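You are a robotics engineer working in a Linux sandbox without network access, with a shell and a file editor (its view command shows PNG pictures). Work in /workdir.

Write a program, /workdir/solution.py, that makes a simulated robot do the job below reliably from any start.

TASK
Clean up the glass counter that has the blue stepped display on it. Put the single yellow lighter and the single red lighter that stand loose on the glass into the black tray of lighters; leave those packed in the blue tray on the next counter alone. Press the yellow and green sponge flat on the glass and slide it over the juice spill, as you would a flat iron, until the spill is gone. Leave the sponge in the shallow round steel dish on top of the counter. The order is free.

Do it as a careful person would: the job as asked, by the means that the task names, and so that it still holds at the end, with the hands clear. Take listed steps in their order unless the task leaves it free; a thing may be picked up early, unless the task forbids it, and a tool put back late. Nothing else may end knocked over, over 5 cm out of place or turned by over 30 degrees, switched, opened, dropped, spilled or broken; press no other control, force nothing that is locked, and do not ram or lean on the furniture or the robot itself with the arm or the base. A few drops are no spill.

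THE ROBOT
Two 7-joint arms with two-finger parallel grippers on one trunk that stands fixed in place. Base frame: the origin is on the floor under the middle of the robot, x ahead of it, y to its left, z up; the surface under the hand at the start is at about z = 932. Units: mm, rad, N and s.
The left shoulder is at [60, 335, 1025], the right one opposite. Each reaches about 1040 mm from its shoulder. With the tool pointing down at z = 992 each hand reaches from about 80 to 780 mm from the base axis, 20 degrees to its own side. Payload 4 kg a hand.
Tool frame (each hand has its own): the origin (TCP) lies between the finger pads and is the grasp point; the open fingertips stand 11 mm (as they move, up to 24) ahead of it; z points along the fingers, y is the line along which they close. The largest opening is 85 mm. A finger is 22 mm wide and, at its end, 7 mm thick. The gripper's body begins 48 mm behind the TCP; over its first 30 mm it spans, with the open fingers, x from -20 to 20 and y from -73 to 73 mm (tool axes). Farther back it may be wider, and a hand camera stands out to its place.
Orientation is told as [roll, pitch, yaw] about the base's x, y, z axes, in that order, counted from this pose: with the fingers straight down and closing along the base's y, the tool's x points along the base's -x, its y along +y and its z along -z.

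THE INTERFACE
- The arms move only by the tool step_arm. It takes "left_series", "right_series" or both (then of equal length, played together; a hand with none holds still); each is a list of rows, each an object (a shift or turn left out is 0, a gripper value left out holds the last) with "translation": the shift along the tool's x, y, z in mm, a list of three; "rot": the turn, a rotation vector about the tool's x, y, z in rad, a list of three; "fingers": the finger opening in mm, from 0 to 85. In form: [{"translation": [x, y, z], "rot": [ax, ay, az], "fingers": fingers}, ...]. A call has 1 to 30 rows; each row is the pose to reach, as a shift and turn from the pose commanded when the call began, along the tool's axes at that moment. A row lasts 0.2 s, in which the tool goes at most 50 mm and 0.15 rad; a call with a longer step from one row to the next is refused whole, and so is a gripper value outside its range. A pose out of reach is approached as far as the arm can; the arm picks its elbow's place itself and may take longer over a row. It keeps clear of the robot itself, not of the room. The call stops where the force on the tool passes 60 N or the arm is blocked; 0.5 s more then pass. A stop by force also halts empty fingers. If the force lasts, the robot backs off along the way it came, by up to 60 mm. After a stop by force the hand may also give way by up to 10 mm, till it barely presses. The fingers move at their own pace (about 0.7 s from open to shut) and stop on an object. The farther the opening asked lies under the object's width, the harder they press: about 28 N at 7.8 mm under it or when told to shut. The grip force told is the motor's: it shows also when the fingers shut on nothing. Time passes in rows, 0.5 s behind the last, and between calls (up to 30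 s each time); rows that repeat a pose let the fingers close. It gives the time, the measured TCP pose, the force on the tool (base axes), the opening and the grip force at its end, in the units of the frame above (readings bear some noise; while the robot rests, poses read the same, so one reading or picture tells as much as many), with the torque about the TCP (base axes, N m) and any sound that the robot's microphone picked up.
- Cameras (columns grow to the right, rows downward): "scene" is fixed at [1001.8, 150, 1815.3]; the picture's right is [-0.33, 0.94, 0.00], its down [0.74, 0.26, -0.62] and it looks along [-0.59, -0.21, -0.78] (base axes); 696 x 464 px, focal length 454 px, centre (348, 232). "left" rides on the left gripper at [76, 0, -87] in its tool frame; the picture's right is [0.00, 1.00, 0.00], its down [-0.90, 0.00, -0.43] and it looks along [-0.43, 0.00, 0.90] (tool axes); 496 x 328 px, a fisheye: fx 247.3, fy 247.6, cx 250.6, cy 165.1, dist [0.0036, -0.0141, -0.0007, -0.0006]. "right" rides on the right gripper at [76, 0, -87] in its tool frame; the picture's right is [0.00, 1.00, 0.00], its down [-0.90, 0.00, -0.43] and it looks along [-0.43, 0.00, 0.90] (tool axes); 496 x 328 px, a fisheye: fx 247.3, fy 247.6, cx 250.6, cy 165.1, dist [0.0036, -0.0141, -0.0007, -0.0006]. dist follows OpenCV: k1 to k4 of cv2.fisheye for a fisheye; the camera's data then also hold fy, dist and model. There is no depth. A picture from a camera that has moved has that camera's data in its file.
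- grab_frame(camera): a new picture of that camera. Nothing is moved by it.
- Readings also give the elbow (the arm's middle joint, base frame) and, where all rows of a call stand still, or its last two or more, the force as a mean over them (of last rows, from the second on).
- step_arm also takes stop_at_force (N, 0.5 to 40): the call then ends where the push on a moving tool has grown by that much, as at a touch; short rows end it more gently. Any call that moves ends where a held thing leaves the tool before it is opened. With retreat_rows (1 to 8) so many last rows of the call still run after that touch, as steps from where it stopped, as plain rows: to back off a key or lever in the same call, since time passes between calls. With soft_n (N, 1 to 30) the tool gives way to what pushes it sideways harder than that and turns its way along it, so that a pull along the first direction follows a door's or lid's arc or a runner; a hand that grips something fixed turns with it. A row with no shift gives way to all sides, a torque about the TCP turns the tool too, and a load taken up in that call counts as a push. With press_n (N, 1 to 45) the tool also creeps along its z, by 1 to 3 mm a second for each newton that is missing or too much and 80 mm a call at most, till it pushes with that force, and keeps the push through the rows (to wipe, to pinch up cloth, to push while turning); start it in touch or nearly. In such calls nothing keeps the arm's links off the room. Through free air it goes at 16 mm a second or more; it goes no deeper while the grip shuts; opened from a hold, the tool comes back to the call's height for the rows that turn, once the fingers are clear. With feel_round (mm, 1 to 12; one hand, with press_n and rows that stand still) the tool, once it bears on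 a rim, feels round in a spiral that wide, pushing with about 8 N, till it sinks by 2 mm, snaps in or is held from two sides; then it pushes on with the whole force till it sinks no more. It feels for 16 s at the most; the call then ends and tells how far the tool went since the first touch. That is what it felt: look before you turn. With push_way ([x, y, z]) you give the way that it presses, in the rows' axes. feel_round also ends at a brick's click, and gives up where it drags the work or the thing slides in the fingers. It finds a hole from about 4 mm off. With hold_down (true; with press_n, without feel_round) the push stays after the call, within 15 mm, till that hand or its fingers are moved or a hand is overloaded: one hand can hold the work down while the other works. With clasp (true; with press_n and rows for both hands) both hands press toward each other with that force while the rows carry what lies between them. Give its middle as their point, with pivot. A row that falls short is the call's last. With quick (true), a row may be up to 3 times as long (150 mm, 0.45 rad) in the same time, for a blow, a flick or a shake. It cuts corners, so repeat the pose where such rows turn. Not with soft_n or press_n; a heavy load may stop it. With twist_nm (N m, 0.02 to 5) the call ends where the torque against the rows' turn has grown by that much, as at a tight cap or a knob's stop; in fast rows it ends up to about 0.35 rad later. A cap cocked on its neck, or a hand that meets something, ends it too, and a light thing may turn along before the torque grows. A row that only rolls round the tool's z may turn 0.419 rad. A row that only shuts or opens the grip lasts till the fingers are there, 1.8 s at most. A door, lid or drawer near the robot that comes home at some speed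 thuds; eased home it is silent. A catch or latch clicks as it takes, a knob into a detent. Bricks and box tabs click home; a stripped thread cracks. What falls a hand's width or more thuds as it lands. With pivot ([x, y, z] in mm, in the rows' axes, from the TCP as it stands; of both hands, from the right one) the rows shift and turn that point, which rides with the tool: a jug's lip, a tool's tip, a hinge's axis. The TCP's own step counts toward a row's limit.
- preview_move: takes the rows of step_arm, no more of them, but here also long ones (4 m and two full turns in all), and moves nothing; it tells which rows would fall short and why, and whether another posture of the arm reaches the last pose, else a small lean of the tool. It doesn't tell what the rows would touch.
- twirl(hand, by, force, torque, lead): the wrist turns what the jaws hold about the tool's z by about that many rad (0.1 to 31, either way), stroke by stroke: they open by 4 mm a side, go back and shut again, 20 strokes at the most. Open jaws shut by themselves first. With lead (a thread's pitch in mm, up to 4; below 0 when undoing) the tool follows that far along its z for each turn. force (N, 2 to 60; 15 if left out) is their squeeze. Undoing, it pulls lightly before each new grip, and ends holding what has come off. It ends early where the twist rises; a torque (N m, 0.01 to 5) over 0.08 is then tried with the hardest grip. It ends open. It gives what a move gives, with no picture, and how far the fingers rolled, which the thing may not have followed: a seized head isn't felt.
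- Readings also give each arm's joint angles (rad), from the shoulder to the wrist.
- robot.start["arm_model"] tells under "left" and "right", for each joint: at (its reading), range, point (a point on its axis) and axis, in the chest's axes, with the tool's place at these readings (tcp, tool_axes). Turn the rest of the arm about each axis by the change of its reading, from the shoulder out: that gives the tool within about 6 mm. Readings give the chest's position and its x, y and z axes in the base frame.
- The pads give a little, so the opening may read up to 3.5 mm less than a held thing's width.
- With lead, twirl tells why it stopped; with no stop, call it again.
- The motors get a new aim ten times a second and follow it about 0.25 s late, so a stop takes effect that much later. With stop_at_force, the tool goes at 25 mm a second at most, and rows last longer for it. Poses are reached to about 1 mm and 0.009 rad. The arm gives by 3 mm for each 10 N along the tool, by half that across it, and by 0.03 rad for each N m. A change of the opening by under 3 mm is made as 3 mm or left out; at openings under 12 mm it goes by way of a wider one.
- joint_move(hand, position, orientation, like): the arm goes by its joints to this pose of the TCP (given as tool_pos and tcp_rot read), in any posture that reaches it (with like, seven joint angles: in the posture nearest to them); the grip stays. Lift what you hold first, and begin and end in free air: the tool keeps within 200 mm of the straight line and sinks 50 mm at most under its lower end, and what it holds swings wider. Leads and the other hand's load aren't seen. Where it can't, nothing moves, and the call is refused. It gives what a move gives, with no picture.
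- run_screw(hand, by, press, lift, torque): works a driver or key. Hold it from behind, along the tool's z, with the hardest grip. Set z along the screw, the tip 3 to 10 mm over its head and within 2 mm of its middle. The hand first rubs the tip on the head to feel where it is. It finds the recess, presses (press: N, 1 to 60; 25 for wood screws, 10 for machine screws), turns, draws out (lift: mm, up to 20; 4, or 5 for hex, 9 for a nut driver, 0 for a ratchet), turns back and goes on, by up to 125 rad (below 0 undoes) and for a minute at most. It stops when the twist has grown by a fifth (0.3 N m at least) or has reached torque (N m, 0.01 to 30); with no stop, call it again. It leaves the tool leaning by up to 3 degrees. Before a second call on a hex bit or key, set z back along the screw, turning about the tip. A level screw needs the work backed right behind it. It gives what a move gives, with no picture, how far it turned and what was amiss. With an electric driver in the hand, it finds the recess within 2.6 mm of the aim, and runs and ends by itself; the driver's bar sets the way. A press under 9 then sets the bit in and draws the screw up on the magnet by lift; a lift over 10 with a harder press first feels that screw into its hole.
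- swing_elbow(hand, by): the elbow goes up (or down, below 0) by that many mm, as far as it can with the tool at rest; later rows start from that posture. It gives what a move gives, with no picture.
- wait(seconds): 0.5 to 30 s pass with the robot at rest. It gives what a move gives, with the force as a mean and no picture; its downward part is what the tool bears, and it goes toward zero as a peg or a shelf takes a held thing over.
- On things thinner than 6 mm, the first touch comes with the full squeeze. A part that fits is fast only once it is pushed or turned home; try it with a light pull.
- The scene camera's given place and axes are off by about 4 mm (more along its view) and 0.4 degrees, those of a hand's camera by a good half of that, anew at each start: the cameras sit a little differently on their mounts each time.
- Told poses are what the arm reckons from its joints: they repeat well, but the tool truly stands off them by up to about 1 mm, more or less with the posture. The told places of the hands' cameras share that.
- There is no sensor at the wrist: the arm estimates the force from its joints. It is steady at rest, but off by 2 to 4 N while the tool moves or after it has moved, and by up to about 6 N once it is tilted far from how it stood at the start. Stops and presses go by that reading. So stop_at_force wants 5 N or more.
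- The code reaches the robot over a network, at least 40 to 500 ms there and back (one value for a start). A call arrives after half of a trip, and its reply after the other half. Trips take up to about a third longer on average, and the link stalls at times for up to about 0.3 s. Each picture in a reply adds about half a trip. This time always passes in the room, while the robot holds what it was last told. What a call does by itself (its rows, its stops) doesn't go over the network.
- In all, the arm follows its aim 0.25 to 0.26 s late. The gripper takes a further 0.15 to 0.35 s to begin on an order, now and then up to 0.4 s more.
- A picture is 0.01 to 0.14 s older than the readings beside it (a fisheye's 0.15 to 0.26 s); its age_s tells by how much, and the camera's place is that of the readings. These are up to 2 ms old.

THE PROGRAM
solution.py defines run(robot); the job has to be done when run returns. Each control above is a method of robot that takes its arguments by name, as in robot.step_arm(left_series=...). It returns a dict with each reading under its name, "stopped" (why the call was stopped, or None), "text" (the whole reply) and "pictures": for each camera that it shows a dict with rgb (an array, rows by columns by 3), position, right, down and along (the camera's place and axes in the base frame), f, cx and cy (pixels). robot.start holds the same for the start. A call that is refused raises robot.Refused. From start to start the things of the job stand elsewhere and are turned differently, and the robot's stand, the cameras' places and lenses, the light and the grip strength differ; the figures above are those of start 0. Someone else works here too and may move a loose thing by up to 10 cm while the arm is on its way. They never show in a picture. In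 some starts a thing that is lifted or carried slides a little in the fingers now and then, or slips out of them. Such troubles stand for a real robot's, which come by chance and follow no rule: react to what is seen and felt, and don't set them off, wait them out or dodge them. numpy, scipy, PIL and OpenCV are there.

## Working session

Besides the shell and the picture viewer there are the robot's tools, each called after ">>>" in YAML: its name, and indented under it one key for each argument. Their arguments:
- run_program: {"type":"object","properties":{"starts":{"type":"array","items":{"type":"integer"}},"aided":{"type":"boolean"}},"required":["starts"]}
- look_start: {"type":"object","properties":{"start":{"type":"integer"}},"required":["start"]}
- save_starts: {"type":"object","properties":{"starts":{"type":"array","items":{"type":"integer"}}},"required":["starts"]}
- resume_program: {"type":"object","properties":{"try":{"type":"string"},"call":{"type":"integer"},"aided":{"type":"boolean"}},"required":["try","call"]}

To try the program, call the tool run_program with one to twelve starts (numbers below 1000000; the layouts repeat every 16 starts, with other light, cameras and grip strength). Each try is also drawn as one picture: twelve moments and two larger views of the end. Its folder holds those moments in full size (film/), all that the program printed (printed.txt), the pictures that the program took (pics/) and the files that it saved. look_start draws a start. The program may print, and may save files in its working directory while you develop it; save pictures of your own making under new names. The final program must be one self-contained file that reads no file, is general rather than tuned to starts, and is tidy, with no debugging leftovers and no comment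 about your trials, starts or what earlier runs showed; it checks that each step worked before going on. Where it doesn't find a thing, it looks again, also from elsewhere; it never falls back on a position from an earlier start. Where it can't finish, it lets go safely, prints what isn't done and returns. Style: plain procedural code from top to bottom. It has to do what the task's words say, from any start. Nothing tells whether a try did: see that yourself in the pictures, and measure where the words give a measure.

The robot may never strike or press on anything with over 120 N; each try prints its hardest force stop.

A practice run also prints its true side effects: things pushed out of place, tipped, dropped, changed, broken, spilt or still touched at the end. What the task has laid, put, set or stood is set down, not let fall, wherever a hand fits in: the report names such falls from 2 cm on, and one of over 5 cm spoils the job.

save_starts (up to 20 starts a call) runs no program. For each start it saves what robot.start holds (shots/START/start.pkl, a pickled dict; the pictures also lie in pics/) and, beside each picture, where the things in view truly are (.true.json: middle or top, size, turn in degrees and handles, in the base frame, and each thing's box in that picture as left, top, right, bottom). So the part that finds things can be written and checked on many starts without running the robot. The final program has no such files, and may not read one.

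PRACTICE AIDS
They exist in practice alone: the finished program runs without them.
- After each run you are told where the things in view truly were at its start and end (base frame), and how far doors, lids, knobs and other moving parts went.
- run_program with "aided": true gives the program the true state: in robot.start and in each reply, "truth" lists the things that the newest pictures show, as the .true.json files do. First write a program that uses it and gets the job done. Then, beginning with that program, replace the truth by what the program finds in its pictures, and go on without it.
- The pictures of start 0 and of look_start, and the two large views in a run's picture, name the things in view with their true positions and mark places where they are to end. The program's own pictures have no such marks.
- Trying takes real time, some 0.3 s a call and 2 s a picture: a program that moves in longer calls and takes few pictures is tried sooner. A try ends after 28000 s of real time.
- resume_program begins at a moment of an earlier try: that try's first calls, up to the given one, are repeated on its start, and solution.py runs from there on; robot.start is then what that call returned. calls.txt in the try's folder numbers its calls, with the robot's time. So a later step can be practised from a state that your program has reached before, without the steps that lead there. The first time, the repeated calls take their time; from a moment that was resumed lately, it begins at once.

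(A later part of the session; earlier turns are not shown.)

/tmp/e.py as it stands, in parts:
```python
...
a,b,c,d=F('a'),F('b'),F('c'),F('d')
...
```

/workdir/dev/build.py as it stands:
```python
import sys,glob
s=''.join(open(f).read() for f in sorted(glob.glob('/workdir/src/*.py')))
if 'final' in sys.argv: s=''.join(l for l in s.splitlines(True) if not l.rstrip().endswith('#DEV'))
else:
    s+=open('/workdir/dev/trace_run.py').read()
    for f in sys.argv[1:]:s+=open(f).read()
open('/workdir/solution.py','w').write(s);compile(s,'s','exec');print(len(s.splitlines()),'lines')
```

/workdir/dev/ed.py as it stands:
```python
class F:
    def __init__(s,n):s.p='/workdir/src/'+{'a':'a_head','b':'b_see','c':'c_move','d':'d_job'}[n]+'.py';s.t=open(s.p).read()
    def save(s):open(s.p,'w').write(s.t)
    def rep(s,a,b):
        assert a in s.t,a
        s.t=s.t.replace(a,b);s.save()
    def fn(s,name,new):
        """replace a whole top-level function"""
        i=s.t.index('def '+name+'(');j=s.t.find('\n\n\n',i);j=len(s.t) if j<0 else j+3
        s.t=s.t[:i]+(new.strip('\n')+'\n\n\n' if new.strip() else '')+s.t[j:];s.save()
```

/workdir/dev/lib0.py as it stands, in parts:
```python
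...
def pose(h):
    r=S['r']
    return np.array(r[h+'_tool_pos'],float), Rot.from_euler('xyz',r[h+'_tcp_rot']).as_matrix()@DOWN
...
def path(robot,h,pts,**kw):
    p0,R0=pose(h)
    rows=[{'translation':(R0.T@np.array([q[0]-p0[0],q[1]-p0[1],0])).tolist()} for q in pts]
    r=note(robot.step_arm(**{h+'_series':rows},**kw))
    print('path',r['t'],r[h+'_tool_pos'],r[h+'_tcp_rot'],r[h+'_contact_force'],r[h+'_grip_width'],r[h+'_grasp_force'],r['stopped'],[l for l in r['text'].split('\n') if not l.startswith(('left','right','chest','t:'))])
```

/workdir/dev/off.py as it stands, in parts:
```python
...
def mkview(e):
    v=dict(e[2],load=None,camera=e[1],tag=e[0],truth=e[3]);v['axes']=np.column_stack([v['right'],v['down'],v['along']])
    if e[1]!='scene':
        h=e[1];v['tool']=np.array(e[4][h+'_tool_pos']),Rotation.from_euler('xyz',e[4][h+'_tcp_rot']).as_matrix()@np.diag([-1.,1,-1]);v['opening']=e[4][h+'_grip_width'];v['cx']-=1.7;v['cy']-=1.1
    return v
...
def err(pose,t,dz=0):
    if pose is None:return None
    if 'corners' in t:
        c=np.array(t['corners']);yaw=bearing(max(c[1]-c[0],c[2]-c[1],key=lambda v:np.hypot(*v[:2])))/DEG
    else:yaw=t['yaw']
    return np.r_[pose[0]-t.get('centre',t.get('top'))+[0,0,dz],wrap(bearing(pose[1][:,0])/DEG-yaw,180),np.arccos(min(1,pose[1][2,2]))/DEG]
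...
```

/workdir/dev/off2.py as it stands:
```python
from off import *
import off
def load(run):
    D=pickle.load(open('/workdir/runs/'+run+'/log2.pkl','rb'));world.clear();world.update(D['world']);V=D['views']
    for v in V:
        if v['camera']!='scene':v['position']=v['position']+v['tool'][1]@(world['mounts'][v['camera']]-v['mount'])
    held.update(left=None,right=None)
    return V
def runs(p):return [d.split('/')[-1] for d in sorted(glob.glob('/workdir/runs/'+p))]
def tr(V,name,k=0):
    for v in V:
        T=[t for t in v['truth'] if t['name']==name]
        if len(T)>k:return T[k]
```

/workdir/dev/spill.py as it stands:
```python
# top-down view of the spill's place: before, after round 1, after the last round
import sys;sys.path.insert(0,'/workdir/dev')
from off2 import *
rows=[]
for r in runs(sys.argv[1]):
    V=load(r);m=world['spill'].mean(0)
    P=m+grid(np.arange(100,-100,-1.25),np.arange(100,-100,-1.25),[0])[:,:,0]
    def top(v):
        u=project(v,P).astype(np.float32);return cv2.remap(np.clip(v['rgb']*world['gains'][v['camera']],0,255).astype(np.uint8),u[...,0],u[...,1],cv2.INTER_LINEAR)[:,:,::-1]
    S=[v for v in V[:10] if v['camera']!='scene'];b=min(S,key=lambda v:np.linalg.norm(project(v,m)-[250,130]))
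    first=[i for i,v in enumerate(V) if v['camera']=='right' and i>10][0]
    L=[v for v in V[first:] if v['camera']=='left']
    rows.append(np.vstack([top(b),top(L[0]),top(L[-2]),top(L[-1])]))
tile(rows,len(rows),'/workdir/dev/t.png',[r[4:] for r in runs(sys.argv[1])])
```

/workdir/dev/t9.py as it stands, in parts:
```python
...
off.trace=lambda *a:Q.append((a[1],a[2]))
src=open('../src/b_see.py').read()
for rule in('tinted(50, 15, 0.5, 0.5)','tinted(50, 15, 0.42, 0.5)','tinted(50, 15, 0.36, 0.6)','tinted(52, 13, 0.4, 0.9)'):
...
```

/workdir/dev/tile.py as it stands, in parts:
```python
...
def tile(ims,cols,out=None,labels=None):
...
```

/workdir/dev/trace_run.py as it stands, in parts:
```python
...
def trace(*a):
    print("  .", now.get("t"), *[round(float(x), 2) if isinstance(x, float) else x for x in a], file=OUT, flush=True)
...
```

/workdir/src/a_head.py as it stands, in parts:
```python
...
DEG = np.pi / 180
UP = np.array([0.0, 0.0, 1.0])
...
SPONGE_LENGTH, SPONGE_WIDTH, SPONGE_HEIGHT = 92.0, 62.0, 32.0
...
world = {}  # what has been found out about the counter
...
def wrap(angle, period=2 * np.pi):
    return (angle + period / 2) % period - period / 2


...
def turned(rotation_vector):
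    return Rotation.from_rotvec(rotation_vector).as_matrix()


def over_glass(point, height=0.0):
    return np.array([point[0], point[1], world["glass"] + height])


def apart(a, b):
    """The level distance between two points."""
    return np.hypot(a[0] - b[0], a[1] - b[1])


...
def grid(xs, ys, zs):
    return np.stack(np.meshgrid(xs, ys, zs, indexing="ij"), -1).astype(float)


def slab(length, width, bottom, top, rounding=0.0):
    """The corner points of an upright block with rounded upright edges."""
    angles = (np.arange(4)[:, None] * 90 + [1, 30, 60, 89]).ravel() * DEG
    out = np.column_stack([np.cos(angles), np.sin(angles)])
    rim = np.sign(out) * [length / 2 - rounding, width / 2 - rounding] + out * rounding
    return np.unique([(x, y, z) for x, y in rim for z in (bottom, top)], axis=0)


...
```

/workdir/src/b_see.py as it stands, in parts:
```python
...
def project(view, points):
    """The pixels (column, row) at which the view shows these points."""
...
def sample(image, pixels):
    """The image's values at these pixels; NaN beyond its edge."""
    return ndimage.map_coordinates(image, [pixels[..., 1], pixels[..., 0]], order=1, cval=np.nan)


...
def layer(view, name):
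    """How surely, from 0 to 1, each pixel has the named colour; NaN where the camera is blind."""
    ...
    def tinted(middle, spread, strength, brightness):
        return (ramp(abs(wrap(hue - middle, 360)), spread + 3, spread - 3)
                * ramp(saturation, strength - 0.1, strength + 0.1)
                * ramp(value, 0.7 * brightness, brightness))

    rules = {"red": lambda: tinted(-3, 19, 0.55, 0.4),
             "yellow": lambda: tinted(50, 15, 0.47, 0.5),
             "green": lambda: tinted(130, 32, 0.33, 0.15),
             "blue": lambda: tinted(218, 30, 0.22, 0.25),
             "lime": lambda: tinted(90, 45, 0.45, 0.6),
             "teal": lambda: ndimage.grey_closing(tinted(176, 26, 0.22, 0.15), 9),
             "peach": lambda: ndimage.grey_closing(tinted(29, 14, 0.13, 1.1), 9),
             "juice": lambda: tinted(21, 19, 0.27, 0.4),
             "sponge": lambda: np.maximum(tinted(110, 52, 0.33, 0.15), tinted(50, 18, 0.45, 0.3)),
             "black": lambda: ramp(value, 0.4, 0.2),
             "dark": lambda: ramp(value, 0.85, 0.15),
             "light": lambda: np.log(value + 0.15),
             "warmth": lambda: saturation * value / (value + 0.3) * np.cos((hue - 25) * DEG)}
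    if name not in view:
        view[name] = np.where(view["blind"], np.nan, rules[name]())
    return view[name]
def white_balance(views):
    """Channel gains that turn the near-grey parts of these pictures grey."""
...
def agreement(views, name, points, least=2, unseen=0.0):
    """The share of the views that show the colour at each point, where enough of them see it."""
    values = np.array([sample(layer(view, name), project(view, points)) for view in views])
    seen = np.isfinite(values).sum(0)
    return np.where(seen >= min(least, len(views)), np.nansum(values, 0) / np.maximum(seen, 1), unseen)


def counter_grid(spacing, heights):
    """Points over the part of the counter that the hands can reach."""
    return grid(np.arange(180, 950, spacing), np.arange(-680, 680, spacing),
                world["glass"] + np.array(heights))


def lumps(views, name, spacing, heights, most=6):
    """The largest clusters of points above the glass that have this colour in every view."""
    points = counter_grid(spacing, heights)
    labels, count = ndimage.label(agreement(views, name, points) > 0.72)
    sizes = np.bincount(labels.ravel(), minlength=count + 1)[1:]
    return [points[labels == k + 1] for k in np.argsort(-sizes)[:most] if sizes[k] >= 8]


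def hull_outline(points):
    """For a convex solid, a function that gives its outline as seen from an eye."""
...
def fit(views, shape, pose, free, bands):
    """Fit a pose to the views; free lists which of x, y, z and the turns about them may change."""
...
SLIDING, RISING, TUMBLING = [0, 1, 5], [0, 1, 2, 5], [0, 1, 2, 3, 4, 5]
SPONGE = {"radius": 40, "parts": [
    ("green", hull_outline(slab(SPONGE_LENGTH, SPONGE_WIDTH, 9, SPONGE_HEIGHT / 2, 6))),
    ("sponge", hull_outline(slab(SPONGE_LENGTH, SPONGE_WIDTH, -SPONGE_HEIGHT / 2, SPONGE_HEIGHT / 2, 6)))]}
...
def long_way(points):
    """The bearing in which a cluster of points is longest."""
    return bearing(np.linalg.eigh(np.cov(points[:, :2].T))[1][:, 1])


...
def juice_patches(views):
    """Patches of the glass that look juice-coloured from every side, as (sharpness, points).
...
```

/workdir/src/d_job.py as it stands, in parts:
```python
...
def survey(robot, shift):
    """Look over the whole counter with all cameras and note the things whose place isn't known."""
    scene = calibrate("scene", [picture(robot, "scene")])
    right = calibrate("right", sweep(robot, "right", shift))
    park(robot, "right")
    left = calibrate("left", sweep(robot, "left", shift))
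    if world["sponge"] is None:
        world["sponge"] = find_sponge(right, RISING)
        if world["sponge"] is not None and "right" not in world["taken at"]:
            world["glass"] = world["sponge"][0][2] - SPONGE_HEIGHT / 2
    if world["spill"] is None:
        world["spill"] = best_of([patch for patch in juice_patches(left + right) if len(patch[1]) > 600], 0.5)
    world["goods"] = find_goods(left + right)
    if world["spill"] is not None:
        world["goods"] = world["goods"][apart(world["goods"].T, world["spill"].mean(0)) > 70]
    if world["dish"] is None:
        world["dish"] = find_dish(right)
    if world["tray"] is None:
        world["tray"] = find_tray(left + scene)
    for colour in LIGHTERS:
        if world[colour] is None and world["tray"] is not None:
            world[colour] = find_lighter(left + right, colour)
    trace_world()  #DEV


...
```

```bash
cd /workdir/dev && cat > t16.py <<'E'
from off2 import *
import json,warnings;warnings.simplefilter('ignore')
np.set_printoptions(precision=2)
SP={14:np.array([445,85,0])}
for r in runs('009*')+runs('01[235]*'):
    w=pickle.load(open('/workdir/runs/'+r+'/log2.pkl','rb'))['world']
    if w.get('spill') is not None:SP[int(r.split('start')[1])%16]=w['spill'].mean(0)
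print({k:SP[k][:2].round().tolist() for k in sorted(SP)})
S={}
for s in sorted(int(d.split('/')[-1]) for d in glob.glob('../shots/*')):
    st=pickle.load(open(f'../shots/{s}/start.pkl','rb'));V=[];T=[]
    for c,p in st['pictures'].items():
        t=json.load(open(f'../shots/{s}/pics/000_{c}.true.json'));t=t if isinstance(t,list) else t['things'];T+=t
        V.append(mkview(('s',c,p,t,st)))
    world['gains']={v['camera']:white_balance([v]) for v in V}
    g=lambda n:[t for t in T if t['name']==n]
    L=[t for t in g('lighter') if t['centre'][0]<660 and t['centre'][1]>100];L.sort(key=lambda t:t['centre'][1]);G=L[0]['foot_top_z'][0]
    rnd=np.random.uniform(-1,1,(99,3))
    X={'yellow':L[0]['centre']+rnd*[2,2,14]-[0,0,10],'red':L[-1]['centre']+rnd*[2,2,14]-[0,0,10]}
    if g('sponge'):X['green']=g('sponge')[0]['centre']+rnd*[18,18,0]+[0,0,16]
    if s%16 in SP:X['juice']=np.r_[SP[s%16][:2],G]+rnd*[28,28,0]
    for k,P in X.items():
        o=[]
        for v in V:
            if v['camera']=='scene':continue
            layer(v,'red');u=project(v,P)
            if np.isfinite(sample(v['red'],u)).mean()<.8:continue
            u=u.round();h,sa,va=[sample(c,u) for c in v['hsv']];o.append(np.nanmedian([wrap(h-60,360)+60,sa,va],1))
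        if o:S.setdefault(k,[]).append(np.r_[max(o,key=lambda a:a[1]),s])
for k,A in S.items():
    A=np.array(A);A=A[A[:,1]>.25];print(k,'H',np.sort(A[:,0]).round().astype(int),'\n  S',(np.sort(A[:,1])*100).astype(int),'\n  V',(np.sort(A[:,2])*100).astype(int))
E
python3 t16.py
```

```text
{0: [382.0, 119.0], 1: [393.0, 105.0], 2: [429.0, 180.0], 3: [425.0, 108.0], 4: [397.0, 87.0], 5: [358.0, 115.0], 6: [343.0, 131.0], 7: [404.0, 188.0], 8: [425.0, 123.0], 9: [387.0, 55.0], 10: [396.0, 184.0], 11: [373.0, 129.0], 12: [413.0, 86.0], 13: [426.0, 96.0], 14: [445, 85], 15: [386.0, 71.0]}
yellow H [44 44 44 44 44 44 45 45 45 45 46 46 47 47 47 47 48 48 48 48 48 49 49 49 49 50 50 50 50 51 51] 
  S [66 75 75 77 78 80 80 80 82 83 83 84 84 84 85 85 85 87 87 88 88 89 89 89 90 90 90 90 90 93 95] 
  V [113 114 116 121 122 122 123 123 125 125 125 126 127 128 129 132 133 133 133 133 134 134 139 139 139 140 143 144 146 149 155]
red H [-7 -6 -4 -3 -3 -2 -2 -1 -1 -1 -1  0  0  1  1  3  3  3  5  5  5  6  8  9 29 31 39 40 42 49 50] 
  S [34 67 71 76 81 85 87 87 87 88 88 88 89 89 90 90 90 90 90 90 91 92 92 93 95 96 96 98 99 99 99] 
  V [ 72  77  78  85  86  88  92  93  95  95  96  99 100 100 101 103 103 105 105 105 105 106 108 112 115 117 120 121 121 121 124]
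green H [125 128 129 130 131 131 131 131 132 133 133 133 133 134 134 134 134 135 136 137 137 137 138 138 138 139 139 139 139 140 141 141 142 143 143] 
  S [47 47 48 51 51 52 52 53 53 54 54 55 57 57 58 58 59 59 59 60 61 61 62 62 63 63 64 64 65 65 67 68 68 69 69] 
  V [43 46 46 48 48 49 49 50 51 51 51 51 51 51 52 52 52 52 52 52 52 53 53 53 55 56 56 56 57 57 58 58 58 58 66]
juice H [20 20 21 21 24 24 24 25 25 26 26 26 26 26 27 28 28 29 29 29 30 30 30 32 32 32 33 33 34 34 34 35 36 36 39 39] 
  S [39 42 42 43 43 44 44 45 46 46 46 47 48 48 48 48 50 50 50 50 51 51 51 51 51 51 52 52 54 54 54 56 58 60 64 69] 
  V [103 106 107 108 109 116 116 118 119 120 123 126 127 127 128 128 129 129 129 133 134 136 137 137 138 138 139 140 144 148 151 154 160 165 169 178]
```

```bash
cd /workdir/dev && cat > t17.py <<'E'
from off2 import *
src=open('../src/b_see.py').read()
exec(src.replace('tinted(21, 19, 0.27, 0.4)',sys.argv[1]),off.__dict__);ims=[]
for r in runs('009*')+runs('01[25]*'):
    V=load(r);vs=V[1:10];P=counter_grid(2,[0])[:,:,0];A=off.agreement(vs,'juice',P);ims.append(A[::-1,::-1][100:,60:-60]*255)
    print(r[4:],[(round(float(q),2),len(p),p.mean(0)[:2].round().tolist()) for q,p in sorted(off.juice_patches(vs),key=lambda e:-e[0]) if len(p)>600][:3])
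tile([cv2.resize(i,None,fx=.5,fy=.5,interpolation=cv2.INTER_AREA) for i in ims],4,'t.png')
E
python3 t17.py 'tinted(29, 20, 0.33, 0.5)'
```

```text
start0 [(0.64, 1474, [380.0, 120.0]), (0.38, 5546, [906.0, -88.0]), (0.25, 1621, [900.0, 97.0])]
start1 [(0.71, 1542, [395.0, 106.0]), (0.35, 4272, [907.0, -156.0])]
start2 [(0.69, 1631, [428.0, 178.0]), (0.62, 4654, [917.0, -55.0])]
start3 [(0.68, 1504, [424.0, 106.0]), (0.26, 893, [902.0, -245.0])]
start4 [(0.69, 1552, [404.0, 88.0]), (0.44, 6146, [892.0, -150.0])]
start5 [(0.69, 1502, [359.0, 115.0]), (0.4, 6447, [891.0, -107.0]), (0.23, 1245, [893.0, 80.0])]
start6 [(0.74, 1660, [344.0, 131.0]), (0.32, 3746, [899.0, -21.0]), (0.27, 1990, [894.0, -167.0])]
start7 [(0.83, 1798, [403.0, 188.0]), (0.3, 1436, [898.0, -150.0]), (0.23, 854, [894.0, 14.0])]
start10 [(0.81, 1807, [396.0, 184.0]), (0.55, 5223, [912.0, -43.0]), (0.28, 1684, [900.0, 151.0])]
start11 [(0.84, 1795, [375.0, 130.0]), (0.36, 4448, [866.0, -137.0]), (0.26, 1380, [877.0, 18.0])]
start12 [(0.81, 1768, [413.0, 86.0]), (0.34, 4364, [892.0, -190.0])]
start13 [(0.85, 1953, [427.0, 95.0]), (0.39, 1686, [909.0, -223.0]), (0.35, 1234, [920.0, -30.0])]
start2 [(0.8, 1760, [428.0, 181.0]), (0.58, 1784, [921.0, -152.0]), (0.58, 2868, [914.0, 5.0])]
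start5 [(0.74, 1611, [358.0, 116.0]), (0.42, 6748, [892.0, -108.0]), (0.26, 1538, [888.0, 82.0])]
start8 [(0.72, 1532, [423.0, 121.0]), (0.51, 5757, [904.0, -121.0]), (0.26, 677, [927.0, 67.0])]
start9 [(0.77, 1832, [389.0, 57.0]), (0.38, 6446, [883.0, -164.0]), (0.24, 1059, [888.0, 5.0])]
start36 [(0.78, 1736, [405.0, 86.0]), (0.42, 6030, [890.0, -153.0]), (0.26, 1466, [897.0, 32.0])]
start46 [(0.85, 1956, [455.0, 100.0]), (0.4, 3250, [907.0, -208.0])]
start47 [(0.67, 1570, [386.0, 70.0]), (0.35, 6599, [866.0, -189.0]), (0.27, 1407, [882.0, -13.0])]
start50 [(0.82, 1759, [429.0, 180.0]), (0.63, 4775, [916.0, -52.0])]
start56 [(0.89, 1967, [425.0, 123.0]), (0.49, 5389, [908.0, -127.0])]
start57 [(0.73, 1677, [387.0, 54.0]), (0.39, 6633, [878.0, -175.0]), (0.26, 1047, [883.0, -0.0])]
```

View /workdir/dev/t.png

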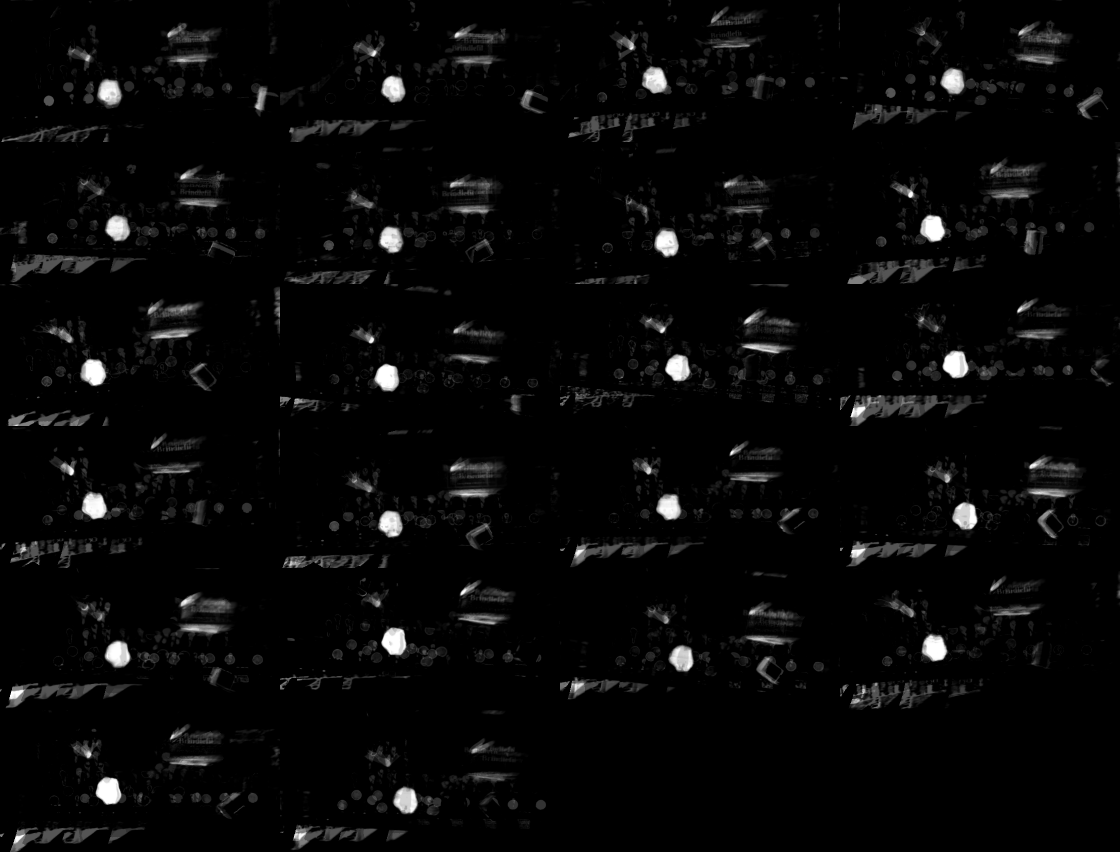

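```bash
cd /workdir && cat > /tmp/e.py <<'E'
import sys;sys.path.insert(0,'/workdir/dev')
from ed import F
a,b,c,d=F('a'),F('b'),F('c'),F('d')
b.rep('tinted(21, 19, 0.27, 0.4)','tinted(28, 21, 0.29, 0.45)')
b.rep('''             "sponge": lambda: np.maximum(tinted(110, 52, 0.33, 0.15), tinted(50, 18, 0.45, 0.3)),
''','''             "foam": lambda: tinted(56, 14, 0.32, 0.5),
             "sponge": lambda: np.maximum(tinted(103, 60, 0.32, 0.15), tinted(50, 14, 0.45, 0.3)),
''')
b.rep('''def counter_grid(spacing, heights):
    """Points over the part of the counter that the hands can reach."""
    return grid(np.arange(180, 950, spacing),''','''def counter_grid(spacing, heights, reach=950):
    """Points over the part of the counter that the hands can reach."""
    return grid(np.arange(180, reach, spacing),''')
b.rep('points = counter_grid(2, [0])[:, :, 0]','points = counter_grid(2, [0], 740)[:, :, 0]')
b.rep('''SPONGE = {"radius": 40, "parts": [
    ("green", hull_outline(slab(SPONGE_LENGTH, SPONGE_WIDTH, 9, SPONGE_HEIGHT / 2, 6))),
    ("sponge", hull_outline(slab(SPONGE_LENGTH, SPONGE_WIDTH, -SPONGE_HEIGHT / 2, SPONGE_HEIGHT / 2, 6)))]}
''','')
b.rep('''def best_of(fits, least):''','''def sponge_shape(pose):
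    """The outlines of the whole sponge and of the layer that is uppermost at this pose."""
    half, seam = SPONGE_HEIGHT / 2, SPONGE_HEIGHT / 2 - SCOURER
    layers = [("sponge", -half, half), ("green", seam, half) if pose[1][2, 2] > 0.5 else ("foam", -half, seam)]
    return {"radius": 40, "parts": [(name, hull_outline(slab(SPONGE_LENGTH, SPONGE_WIDTH, bottom, top, 6)))
                                    for name, bottom, top in layers]}


def best_of(fits, least):''')
a.rep('SPONGE_LENGTH, SPONGE_WIDTH, SPONGE_HEIGHT = 92.0, 62.0, 32.0','SPONGE_LENGTH, SPONGE_WIDTH, SPONGE_HEIGHT, SCOURER = 92.0, 62.0, 32.0, 7.0')
b.fn('find_sponge','''
def find_sponge(views, free):
    """The pose of the sponge's middle, with x along its length and z out of its green side."""
    lies = [(16, 0)] + [(38, 0), (16, 180), (38, 180), (31, 90), (31, -90)] * (free == TUMBLING)
    starts = [(over_glass(lump.mean(0), height), turned(long_way(lump) * UP) @ turned([roll * DEG, 0, 0]))
              for name in ("sponge", "foam") for lump in lumps(views, name, 6, [20, 32, 44, 56], 4)
              for height, roll in lies]
    rough = sorted((fit(views, sponge_shape(pose), pose, SLIDING, [12]) for pose in starts),
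                   key=lambda entry: -entry[0])
    return best_of([fit(views, sponge_shape(pose), pose, free, [8, 4]) for _, pose in rough[:3]], 0.5)
''')
d.rep('fit(views, SPONGE, sponge,','fit(views, sponge_shape(sponge), sponge,')
E
python3 /tmp/e.py; cd dev; cat > t18.py <<'E'
from off2 import *
import re
from multiprocessing import Pool
def one(r):
    Q=[];off.trace=lambda *a:Q.append((float(a[1]),a[2]))
    V=load(r);out=[r[4:]]
    out.append([(round(float(q),2),len(p)) for q,p in sorted(juice_patches(V[1:10]),key=lambda e:-e[0]) if len(p)>600][:2])
    last=[];L=[]
    for l in open('../runs/'+r+'/trace.txt'):
        m=re.search(r' view (\d+) (right|left)',l)
        if m:(last if m[2]=='right' else L).append(int(m[1]))
        if 'faded' in l:out.append(('rest',[len(p) for _,p in juice_patches([V[i] for i in L[-2:]]) if apart(p.mean(0),world['spill'].mean(0))<85]))
        if re.search(r'(found|FOUND NO) sponge',l) and len(last)>=2 and len(out)<7:
            vs=[V[i] for i in last[-4:] if V[i]['load'] is None];first=last[0]==1;last=[]
            if r<'015' and not first:continue
            f=off.find_sponge(vs,RISING if first else TUMBLING);out.append((err(f,tr(vs,'sponge')),Q[-1]))
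    return out
with Pool(2) as p:
    for o in p.map(one,runs('01[25]*')):print(*o)
E
time python3 t18.py | sed 's/array//g'
```

```text
start10 [(0.82, 1916), (0.45, 650)] (([ 0.4, -1.7,  0.6, -0.4,  0. ]), (0.75, [0.31, 0.11])) ('rest', [])
start11 [(0.84, 1862)] (([ 1.2,  0.1,  1.4, -0.3,  0. ]), (0.82, [0.32])) ('rest', [])
start12 [(0.83, 1878), (0.57, 707)] (([ 1.3, -0.6, -1.8,  0.2,  0. ]), (0.74, [0.26, 0.1])) ('rest', [])
start13 [(0.85, 2024)] (([ 1.7, -0.5, -0.1,  1. ,  0. ]), (0.72, [0.3])) ('rest', [])
start2 [(0.83, 1893)] (([ 0.7, -0.1, -0.2, -0.4,  0. ]), (0.85, [0.39])) ('rest', [])
start5 [(0.79, 1761)] (([ 2.6, -2.7,  1. ,  0.6,  0. ]), (0.8, [0.26, 0.11])) ('rest', [])
start8 [(0.8, 1738)] (([ 1. , -2.4,  2.5, -0.7,  0. ]), (0.76, [0.15, 0.12])) ('rest', [])
start9 [(0.77, 1932)] (([ 1.7, -1.2,  1. , -0.1,  0. ]), (0.75, [0.27])) ('rest', [])
start36 [(0.81, 1843), (0.44, 692)] (([ 0.6, -1.6, -1.4, -0.8,  0. ]), (0.73, [0.23, 0.09])) (([ 1.8, -1.7, -3. ,  0.1,  4.8]), (0.68, [0.38])) ('rest', []) (([ 0.5, -0.7,  0.6,  0.4, 20.1]), (0.75, []))
start46 [(0.85, 2008)] (([ 3.1, -1.6, -1.9, -0.7,  0. ]), (0.8, [0.79, 0.26])) (([  1.5,  -1.7,  -0.9,  -0.9, 176.8]), (0.7, [])) (([  1.4,  -1.5,  -1. ,  -0.7, 178.9]), (0.69, [])) (([  1.4,  -1.9,  -0.7,  -0.9, 179.2]), (0.68, [])) (([  1.2,  -2. ,  -1.3,  -1.1, 179.2]), (0.67, [0.47]))
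start47 [(0.74, 1733)] (([ 2. , -1.3,  1.1,  0.7,  0. ]), (0.78, [0.3, 0.06])) (([ 2.2, -1.5, -0.8,  0.1,  2.9]), (0.76, [0.42])) ('rest', []) (([  1.4,  -1.8,   2.6,  -0.5, 172.1]), (0.75, [0.39])) (([  1.6,  -1.9,   2.7,  -1.3, 174.6]), (0.75, []))
start50 [(0.83, 1883)] (([ 0.2, -1.8, -0. , -0.4,  0. ]), (0.82, [0.4])) (([ 1.9, -3.1, -3. , -0.5,  3.7]), (0.78, [0.41])) ('rest', []) (([ 0.6, -1.3,  1.5,  0.1, 19.9]), (0.76, [0.75]))
start56 [(0.89, 2024)] (([ 0.8, -1.1,  0.2,  0.1,  0. ]), (0.81, [0.32, 0.14])) (([-0. , -1.1, -2.8,  1. ,  1.3]), (0.76, [])) ('rest', []) (([ 0.8, -1. , -1.5,  0.3,  0.6]), (0.8, [0.44])) (([-0.3, -0.4,  0.2,  0.2, 21.1]), (0.79, [0.78]))
start57 [(0.76, 1797)] (([ 2.4, -2. ,  1.2,  0.1,  0. ]), (0.76, [0.36, 0.25])) (([ 2.3, -1.6, -1.4,  0.1, 21. ]), (0.69, [0.27])) ('rest', []) (([ 1.9, -1.9, -1.8,  1.1, 20.8]), (0.7, [0.32])) (([ 0.9, -0.9,  0.4,  0. , 20.9]), (0.73, []))
real	0m40.592s
user	1m10.343s
sys	0m0.514s
```

```bash
cd /workdir && sed -i 's/if len(patch\[1\]) > 600\]/if len(patch[1]) > 900]/' src/d_job.py; for s in 36 46 47 50 56 57; do echo == $s; grep -E "DROPPED [ry]|TRUE (red|yel)|FOUND NO [ry]|pinching room|touch at|REFUSED|left the" runs/015_start$s/trace.txt | sed 's/err.*stopped/stopped/; s/ tilt//; s/(left hand)//'| cut -c4-75 | tail -n +3 | head -30; done; grep -E " 51[0-9]\.[0-9] s" runs/015_start46/calls.txt
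cat > dev/x4.py <<'E'

ROUGH_GLASS_HEIGHT = 942.0
def put_lighter_away(robot, colour): return True
E
python3 dev/build.py dev/x4.py
```

```text
== 36
 108.2 touch at -0.73
 116.5 TRUE yellow [722. -19. 978.] -13.0 0 [939.0, 1018.0]
 162.2 DROPPED red [ 651.5   41.2 1073.4]
 164.2 TRUE red [670.  48. 941.] -100.0 90 [935.0, 947.0]
 183.4 pinching room 10.03 38.0
 200.5 touch at -0.34
 221.4 touch at 2.06
 241.3 TRUE red [597. 224. 941.] 119.0 90 [935.0, 947.0]
 245.4 pinching room 20.0 38.0
 272.0 touch at -0.33
 286.1 touch at 0.97
 300.0 TRUE red [539. 169. 941.] -122.0 90 [935.0, 947.0]
 339.7 touch at 2.69
 354.9 touch at 0.53
 367.4 TRUE red [552. 162. 974.] 90.0 0 [935.0, 1014.0]
 424.8 touch at -0.33
 432.1 TRUE red [ 700. -127.  978.] -12.0 0 [939.0, 1018.0]
== 46
 128.7 touch at 0.82
 140.4 TRUE yellow [768. -41. 987.] -28.0 0 [947.0, 1026.0]
 192.3 DROPPED red [ 739.4   69.1 1080. ]
 195.6 TRUE red [702.  22. 949.] -20.0 90 [943.0, 955.0]
 228.2 pinching room -8.48 38.0
 250.8 touch at -4.15
 272.7 touch at 2.79
 291.7 TRUE red [615. 167. 949.] 57.0 90 [943.0, 955.0]
 303.5 pinching room 20.0 38.0
 322.3 touch at 1.75
 340.1 touch at 3.93
 361.1 TRUE red [638. 219. 949.] -62.0 90 [943.0, 955.0]
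 392.8 touch at -1.1
 411.5 touch at 4.08
 425.2 TRUE red [650. 223. 983.] 90.0 0 [943.0, 1022.0]
 470.4 touch at 3.22
 479.9 TRUE red [751. -77. 987.] -28.0 0 [947.0, 1026.0]
== 47
 128.2 touch at 0.79
 138.1 TRUE yellow [675.  22. 977.] -11.0 0 [938.0, 1017.0]
 190.4 DROPPED red [ 605.    61.8 1073.4]
 192.7 TRUE red [559. 166. 940.] 61.0 90 [934.0, 946.0]
 218.3 touch at -2.23
 236.4 touch at -1.35
 249.7 TRUE red [537. 135. 973.] -90.0 0 [934.0, 1013.0]
 312.0 touch at -0.11
 320.4 TRUE red [652. -98. 977.] 170.0 0 [938.0, 1017.0]
== 50
 116.0 touch at -0.3
 124.5 TRUE yellow [715. 212. 986.] 8.0 0 [946.0, 1025.0]
 174.7 DROPPED red [ 665.   222.4 1095.9]
 181.7 TRUE red [613. 312. 948.] -113.0 90 [942.0, 954.0]
 204.9 touch at -3.45
 228.0 touch at 1.76
 241.6 TRUE red [566. 273. 982.] 90.0 0 [942.0, 1021.0]
 302.1 touch at 0.8
 309.4 TRUE red [722. 146. 986.] 8.0 0 [946.0, 1025.0]
== 56
 128.2 touch at 1.37
 139.2 TRUE yellow [728.   9. 988.] -20.0 0 [948.0, 1027.0]
 191.7 DROPPED red [ 663.9  171.1 1082.8]
 194.4 TRUE red [596. 171. 950.] -71.0 90 [944.0, 956.0]
 199.8 pinching room 18.0 38.0
 217.2 touch at 9.6
 226.4 TRUE red [661. 170. 950.] -70.0 90 [944.0, 956.0]
 238.2 pinching room 19.0 38.0
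 259.6 touch at -4.74
 278.2 touch at 2.98
 299.7 TRUE red [603. 263. 950.] -55.0 90 [944.0, 956.0]
 331.0 touch at -1.98
 343.3 L [ 549.7  203.3 1044.4] stopped in row 19 : the held thing left 
 348.4 TRUE red [634. 214. 950.] -171.0 90 [944.0, 956.0]
 353.8 pinching room 18.53 38.0
 378.9 touch at -3.87
 394.7 touch at 2.98
 415.6 TRUE red [603. 260. 950.] 129.0 90 [944.0, 956.0]
 446.5 touch at -2.0
 469.0 touch at 4.33
 482.0 TRUE red [579. 204. 984.] -90.0 0 [944.0, 1023.0]
 543.2 touch at 0.27
 553.0 TRUE red [740.  47. 988.] 160.0 0 [948.0, 1027.0]
== 57
 118.2 touch at -0.36
 127.0 TRUE yellow [670. -78. 982.] 3.0 0 [942.0, 1021.0]
 176.3 DROPPED red [ 632.9   27.4 1078.4]
 178.6 TRUE red [639.  33. 978.] -75.0 33 [938.0, 1018.0]
 183.7 FOUND NO red
 221.8 pinching room 1.68 38.0
 235.6 touch at 29.31
 250.1 FOUND NO red
 285.5 pinching room 1.67 38.0
 302.6 touch at -8.95
 320.8 touch at 0.51
 340.1 TRUE red [543. 109. 950.] 128.0 90 [938.0, 962.0]
 351.8 pinching room 20.0 38.0
 369.2 touch at -1.16
 383.6 touch at 1.05
 403.7 TRUE red [571. 181. 950.] -62.0 90 [938.0, 962.0]
 432.6 touch at 0.33
 449.1 touch at 1.5
 459.4 TRUE red [535. 128. 978.] 0.0 0 [938.0, 1017.0]
 516.6 touch at -1.26
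 524.5 TRUE red [ 674. -119.  982.] 3.0 0 [942.0, 1021.0]
199 510.4 s step_arm
200 512.3 s step_arm
201 514.2 s step_arm
202 518.6 s step_arm
1292 lines
```

```bash
cd /workdir && for s in 36 46 57; do grep -E "found red|ends" runs/015_start$s/trace.txt | grep -v "z \[0. 0. 1.\]" | cut -c4-120 | head -9; done; awk '$2>191 && $2<227' runs/015_start56/trace.txt | sed 's/q \[[^]]*\]//' | cut -c4-170
```

```text
 168.8 ends 0 0.4 [64, 383]
 168.8 ends 90 0.71 [68, 282]
 168.8 found red [676.3  46.2 943.4] 79 z [ 1.  -0.2 -0. ] ERR [ 6.3 -1.8 10.9 -0.9]
 183.4 ends 0 0.4 [-5, 62]
 183.4 ends 90 0.68 [29, 257]
 183.4 found red [676.3  47.1 941. ] 79 z [ 1.  -0.2 -0. ] ERR [ 6.3 -0.9  8.5 -0.6]
 245.4 ends 0 0.39 [-23, -26]
 245.4 ends 90 0.66 [2, 87]
 245.4 found red [586.9 217.3 941. ] 118 z [ 0.9  0.5 -0. ] ERR [-10.1  -6.7   8.5  -1. ]
 206.5 ends 0 0.59 [0, -1]
 206.5 ends 90 0.45 [8, 22]
 206.5 found red [706.6  30.4 951.6] 77 z [0.3 0.9 0. ] ERR [  4.6   8.4  11.1 -82.6]
 228.2 ends 0 0.55 [4, -26]
 228.2 ends 90 0.61 [-7, -19]
 228.2 found red [701.9  30.2 953.7] 162 z [0.3 1.  0. ] ERR [-0.1  8.2 13.2  2. ]
 303.5 ends 0 0.4 [14, 26]
 303.5 ends 90 0.68 [-4, 133]
 303.5 found red [604.9 173.9 948.1] 57 z [ 0.8 -0.5 -0. ] ERR [-10.1   6.9   7.6   0.5]
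 204.2 ends 0 0.39 [4, -12]
 204.2 ends 90 0.44 [7, 66]
 221.8 ends 0 0.41 [13, -342]
 221.8 ends 90 0.36 [14, -252]
 221.8 found red [641.6  33.9 961.3] 136 z [-0.6  0.8  0. ] ERR [ 2.6  0.9 -8.2 31.2]
 267.8 ends 0 0.39 [6, -36]
 267.8 ends 90 0.44 [8, 50]
 285.5 ends 0 0.42 [8, -360]
 285.5 ends 90 0.36 [13, -283]
 191.7 DROPPED red [ 663.9  171.1 1082.8]
 194.4 L [ 505.2  211.3 1069.4] err [ 0.  -0.1  0.7] 0 F [-0.9, 1.9, 0.0] w 85.1 0.1  joints 
 194.4 view 19 left
 194.4 TRUE red [596. 171. 950.] -71.0 tilt 90 [944.0, 956.0]
 199.8 L [ 579.3  142.1 1069.4] err [ 0.2 -0.1 -0.2] 4 F [1.3, 1.2, -2.1] w 85.1 0.0  joints 
 199.8 view 20 left
 199.8 in tray red 0
 199.8 ends 90 0.82 [0, 8]
 199.8 quality 0.77 [0.27, 0.2, 0.19]
 199.8 found red [602.6 172.7 953.5] 109 z [ 0.9  0.3 -0. ] ERR [ 6.6  1.7 12.   0.1]
 199.8 in tray red 0
 199.8 pinching room 18.0 38.0
 203.7 L [ 579.4  142.1 1069.4] err [0. 0. 0.] 0 F [1.4, 1.2, -2.0] w 38.1 0.0  {'fingers': 38.0} 
 207.2 L [ 610.2  175.3 1044.4] err [ 0.7 -0.   0.1] 5 F [0.6, 1.8, -1.5] w 38.1 0.1  joints 
 208.5 L [ 610.2  175.3 1029.9] err [-0.6  0.2  0.7] 8 F [0.9, 0.8, -1.3] w 38.1 0.1   
 211.6 L [610.2 175.3 983.9] err [-0.1 -0.1 -0.9] 5 F [1.9, 0.5, 0.1] w 38.1 0.0  {'stop_at_force': 10} 
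 214.8 L [610.2 175.3 959.9] err [ 0.8 -0.2 19.7] 4 F [2.1, 0.5, 1.3] w 38.4 0.1  {'stop_at_force': 8} stopped in row 11 (left hand): the force on the tool changed by 
 217.2 L [610.2 175.3 959.9] err [ 1.4 -0.3 19.6] 4 F [3.0, 1.9, 1.9] w 38.4 0.2  {'stop_at_force': 8} stopped in row 8 (left hand): the force on the tool changed by a
 217.2 touch at 9.6
 219.3 L [610.8 175.6 978.5] err [0. 0. 0.] 0 F [1.5, 0.6, -0.9] w 84.8 0.1  {'fingers': 85.0} 
 221.2 L [ 610.8  175.6 1044.4] err [-0.2  0.   0.7] 0 F [1.5, -0.6, -0.5] w 84.8 0.2   
 226.4 L [ 485.9  145.  1069.4] err [ 0.6 -0.1  0.6] 4 F [-0.2, 0.7, -2.7] w 84.8 0.1  joints 
 226.4 view 21 left
 226.4 TRUE red [661. 170. 950.] -70.0 tilt 90 [944.0, 956.0]
```

>>> resume_program:
  try: "015_start46"
  call: 202
  aided: true

```text
start 46: the program ran to its end; ended at 839 s after 118 calls; force stops 0; side effects: none; picture: runs/017_start46/film.png
truly, at the start (base frame, mm): lighter middle [603.0, 167.0, 983.0], turned -45.0 degrees; black lighter tray top [801.0, -35.0, 947.0], turned -118.0 degrees; lighter middle [648.0, 223.0, 983.0], turned -65.0 degrees; sponge middle [401.0, -424.0, 959.0]; used ashtray top [377.0, -151.0, 947.0], turned -117.0 degrees; used steel ashtray middle [377.0, -151.0, 958.0], turned -117.0 degrees; rolling paper box middle [588.0, -233.0, 982.0], turned -95.0 degrees; rolling paper box middle [588.0, -233.0, 956.0], turned -98.0 degrees; rolling paper box middle [618.0, -5.0, 982.0], turned -95.0 degrees; rolling paper box middle [618.0, -5.0, 956.0], turned -91.0 degrees; rolling paper box middle [530.0, -429.0, 956.0], turned -93.0 degrees; pouch pack middle [609.0, 435.0, 1070.0], turned -95.0 degrees; pouch pack middle [542.0, 441.0, 985.0], turned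 -95.0 degrees; pouch pack middle [675.0, 429.0, 1155.0], turned -95.0 degrees
truly, at the end (base frame, mm): lighter middle [768.0, -41.0, 987.0], turned -27.0 degrees; black lighter tray top [801.0, -35.0, 947.0], turned -118.0 degrees; lighter middle [751.0, -77.0, 987.0], turned -28.0 degrees; sponge middle [372.0, -152.0, 977.0]; used ashtray top [378.0, -151.0, 947.0], turned -117.0 degrees; used steel ashtray middle [378.0, -151.0, 958.0], turned -117.0 degrees; pouch pack middle [542.0, 441.0, 985.0], turned -95.0 degrees; pouch pack middle [609.0, 435.0, 1070.0], turned -95.0 degrees; rolling paper box middle [530.0, -429.0, 956.0], turned -93.0 degrees; pouch pack middle [549.0, 499.0, 985.0], turned -95.0 degrees; pouch pack middle [614.0, 493.0, 1070.0], turned -95.0 degrees; rolling paper box middle [588.0, -233.0, 982.0], turned -95.0 degrees; pouch pack middle [675.0, 429.0, 1155.0], turned -95.0 degrees; rolling paper box middle [588.0, -233.0, 956.0], turned -98.0 degrees; pouch pack middle [553.0, 557.0, 985.0], turned -95.0 degrees; pouch pack middle [618.0, 551.0, 1070.0], turned -95.0 degrees
Done: put the yellow lighter into the tray
Done: put the red lighter into the tray
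Done: wipe the spill away
Done: leave the sponge in the dish
cpu 19 t 838.9 pictures 23
```

```bash
cd /workdir && python3 dev/spill.py '01[57]*_start[345]6' 2>&1 | tail -1; sed -i "s/V=load(r);m=world\['spill'\].mean(0)/V=load(r)\n    if world['spill'] is None:rows.append(np.zeros((9,9,3)));continue\n    m=world['spill'].mean(0)/; s/and i>10\]/and i>=10]/" dev/spill.py; python3 dev/spill.py '01[57]*'; grep -E "faded|in tray" runs/017_start46/trace.txt | tail -4; awk '$2>183 && $2<246' runs/015_start36/trace.txt | cut -c4-190 | sed 's/F \[[^]]*\]//' | grep " L "
```

```text
AttributeError: 'NoneType' object has no attribute 'mean'
  . 781.1 faded 0 0.83 rest []
 183.4 L [ 591.6  131.2 1059.7] err [ 0.3 -0.   0.8] 2  w 85.3 0.0 q [ 0.1  0.3 -0.1  1.7 -0.7  0.6  1.1] joints 
 186.5 L [ 591.8  130.9 1059.6] err [0. 0. 0.] 0  w 37.7 0.0 q [ 0.1  0.3 -0.1  1.7 -0.7  0.6  1.1] {'fingers': 38.0} 
 192.1 L [ 686.8   45.1 1034.7] err [ 0.6 -0.3 -0. ] 6  w 37.7 0.1 q [ 0.5  0.7  0.   0.9  0.1  1.2 -0.3] joints 
 193.1 L [ 686.8   45.1 1019.7] err [-0.5  0.4  0.4] 6  w 37.7 0.0 q [ 0.5  0.7  0.   1.   0.1  1.1 -0.3]  
 195.9 L [686.8  45.1 973.7] err [ 0.1  0.3 -0.5] 6  w 37.7 0.2 q [ 0.5  0.7  0.   1.1  0.1  1.  -0.3] {'stop_at_force': 10} 
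 200.5 L [686.8  45.1 949.7] err [-0.2  0.1  9.7] 4  w 37.7 0.0 q [ 0.5  0.7  0.   1.1  0.1  1.  -0.3] {'stop_at_force': 8} stopped in row 20 (left hand): the force on 
 201.4 L [686.6  45.2 961.4] err [-0.2 -0.5  0.1] 7  w 37.7 0.0 q [ 0.5  0.7  0.   1.1  0.1  1.  -0.3] {'stop_at_force': 12} 
 203.2 L [686.5  44.6 961.3] err [0. 0. 0.] 0  w 23.9 29.7 q [ 0.5  0.7  0.   1.1  0.1  1.  -0.3] {'fingers': 0} 
 205.0 L [686.6  45.2 981.4] err [ 0.1  0.2 -0.2] 2  w 23.9 29.3 q [ 0.5  0.7  0.   1.1  0.1  1.  -0.3]  
 207.2 L [ 686.7   45.4 1054.7] err [-0.5  0.3  0.2] 0  w 23.9 29.6 q [ 0.5  0.7  0.   0.9  0.1  1.2 -0.3]  
 212.8 L [ 581.9  215.1 1054.7] err [ 0.1  0.2 -0.5] 2  w 23.9 29.6 q [-0.1  0.9 -0.6  0.6  0.2  1.9  2.3]  
 214.5 L [581.9 215.1 984.5] err [ 0.7 -0.  -0.5] 7  w 23.9 30.2 q [-0.1  0.9 -0.6  0.9  0.2  1.7  2.3]  
 215.9 L [581.9 215.1 973.5] err [-0.7 -0.2  0.9] 4  w 23.9 29.7 q [-0.1  0.9 -0.6  0.9  0.2  1.7  2.3] {'stop_at_force': 10} 
 219.6 L [581.9 215.1 949.5] err [ 0.6 -0.1 12.1] 3  w 23.9 30.0 q [-0.1  0.9 -0.6  0.9  0.2  1.7  2.3] {'stop_at_force': 8} stopped in row 16 (left hand): the force on
 221.4 L [581.9 215.1 949.5] err [ 0.5 -0.  12.1] 6  w 23.9 29.9 q [-0.1  0.9 -0.6  0.9  0.2  1.7  2.3] {'stop_at_force': 8} stopped in row 6 (left hand): the force on t
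 223.0 L [582.4 215.1 961.6] err [0. 0. 0.] 0  w 38.0 0.0 q [-0.1  0.9 -0.6  0.9  0.2  1.7  2.3] {'fingers': 38.0} 
 224.9 L [ 598.7  224.6 1013.3] err [-0.3 -0.6 -0.8] 8  w 38.0 0.0 q [-0.1  0.9 -0.6  0.7  0.2  1.9  2.3]  
 226.7 L [ 598.5  224.  1013.2] err [0. 0. 0.] 0  w 85.3 0.1 q [-0.1  0.9 -0.6  0.7  0.2  1.9  2.3] {'fingers': 85.0} 
 228.0 L [ 598.5  224.  1034.7] err [ 0.4  0.6 -0. ] 0  w 85.3 0.0 q [-0.1  0.9 -0.6  0.6  0.2  1.9  2.3]  
 241.3 L [ 464.1  178.5 1059.7] err [ 0.6 -0.  -0. ] 4  w 85.3 0.0 q [ 0.8  0.1  0.   2.   0.8  0.9 -1.5] joints 
 245.4 L [ 531.7  102.9 1059.7] err [ 0.1  0.2 -0.6] 4  w 85.3 0.0 q [ 0.8  0.7  0.   1.1  0.6  1.7 -2. ] joints 
```

View /workdir/dev/t.png

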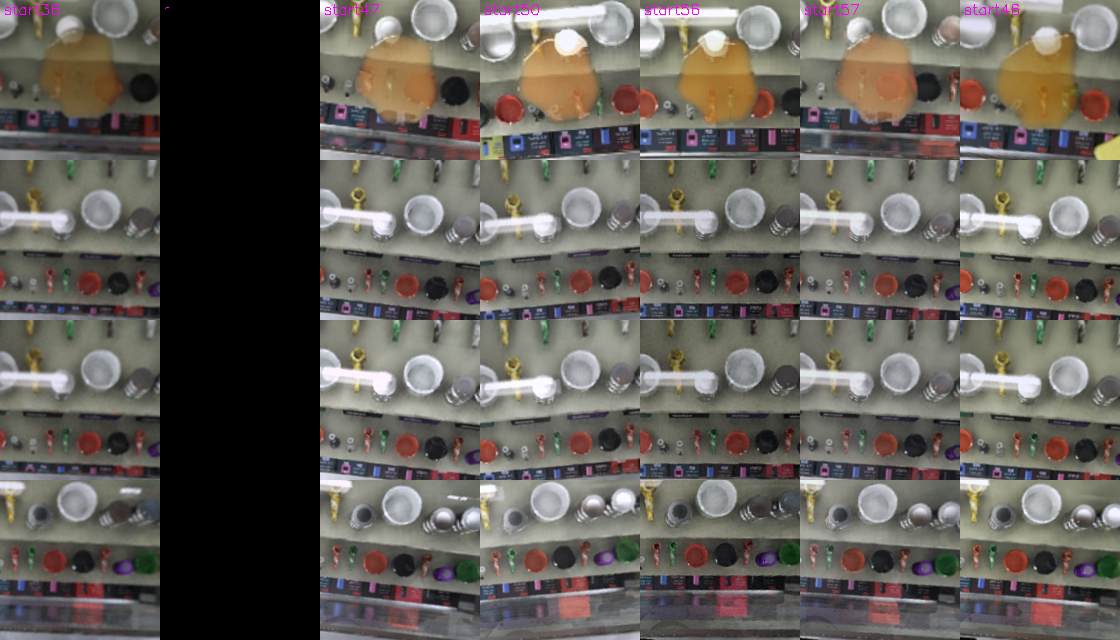

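```bash
cd /workdir && for d in runs/009* runs/013* runs/015*; do echo -n "${d:5} "; grep -h "TRUE in hand \(red\|yel\)" $d/trace.txt | sed 's/.*in hand //; s/yellow/y/; s/red/r/; s/tilt/t/; s/  */ /g' | tr '\n' '|'; grep -h "TRUE in hand sponge" $d/trace.txt | tail -1 | sed 's/.*in hand //; s/tilt None//'| tr '\n' ' '; echo; done
```

```text
009_start0 
009_start1 
009_start2 
009_start3 
009_start4 
009_start5 
009_start6 
009_start7 
013_start0 y [-12.8 1.9 24.9] t 0 yaw -1|
013_start1 y [-10.2 0.1 22.5] t 0 yaw 0|r [-10.3 -0.2 22.5] t 1 yaw -1|
013_start3 y [-11.1 -0.1 24.1] t 0 yaw -1|r [-10.8 0.3 24.5] t 0 yaw 0|
013_start4 y [-10.6 -0.7 27.3] t 1 yaw 0|
013_start6 y [-10.7 0.9 23.9] t 0 yaw 0|r [-10.3 1.1 24. ] t 0 yaw -88|
013_start7 y [-13.7 -0.1 28.3] t 1 yaw 0|r [-11.9 -0.6 27.4] t 2 yaw 0|
015_start36 y [-11.8 -0.4 23.8] t 0 yaw 0|r [-9.9 -0.8 24.7] t 0 yaw 0|sponge [-2.2 -0.2 20.8]  yaw -4 
015_start46 y [-10.9 -0.7 23.7] t 0 yaw 0|r [-13.2 -0.8 24.8] t 2 yaw 0|
015_start47 y [-13.8 0.1 26.8] t 1 yaw 0|r [-12. 0.3 25.9] t 0 yaw 0|sponge [-2.3  0.9 22.3]  yaw -3 
015_start50 y [-19.6 -0.8 32.4] t 0 yaw 0|r [-21.2 -0.4 33.7] t 0 yaw 0|sponge [-0.7 -0.7 20.2]  yaw 0 
015_start56 y [-14. -0.2 24.2] t 0 yaw 0|r [-13.7 -0.5 23.5] t 0 yaw 0|sponge [-2.7 -0.5 21.5]  yaw -3 
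015_start57 y [-12.4 -0.5 24.2] t 0 yaw 0|r [-10.8 -0.7 25.6] t 0 yaw 0|sponge [-1.7  0.2 22.5]  yaw -5 grep: runs/009_start0/trace.txt: No such file or directory
grep: runs/009_start0/trace.txt: No such file or directory
grep: runs/009_start1/trace.txt: No such file or directory
grep: runs/009_start1/trace.txt: No such file or directory
grep: runs/009_start2/trace.txt: No such file or directory
grep: runs/009_start2/trace.txt: No such file or directory
grep: runs/009_start3/trace.txt: No such file or directory
grep: runs/009_start3/trace.txt: No such file or directory
grep: runs/009_start4/trace.txt: No such file or directory
grep: runs/009_start4/trace.txt: No such file or directory
grep: runs/009_start5/trace.txt: No such file or directory
grep: runs/009_start5/trace.txt: No such file or directory
grep: runs/009_start6/trace.txt: No such file or directory
grep: runs/009_start6/trace.txt: No such file or directory
grep: runs/009_start7/trace.txt: No such file or directory
grep: runs/009_start7/trace.txt: No such file or directory
```

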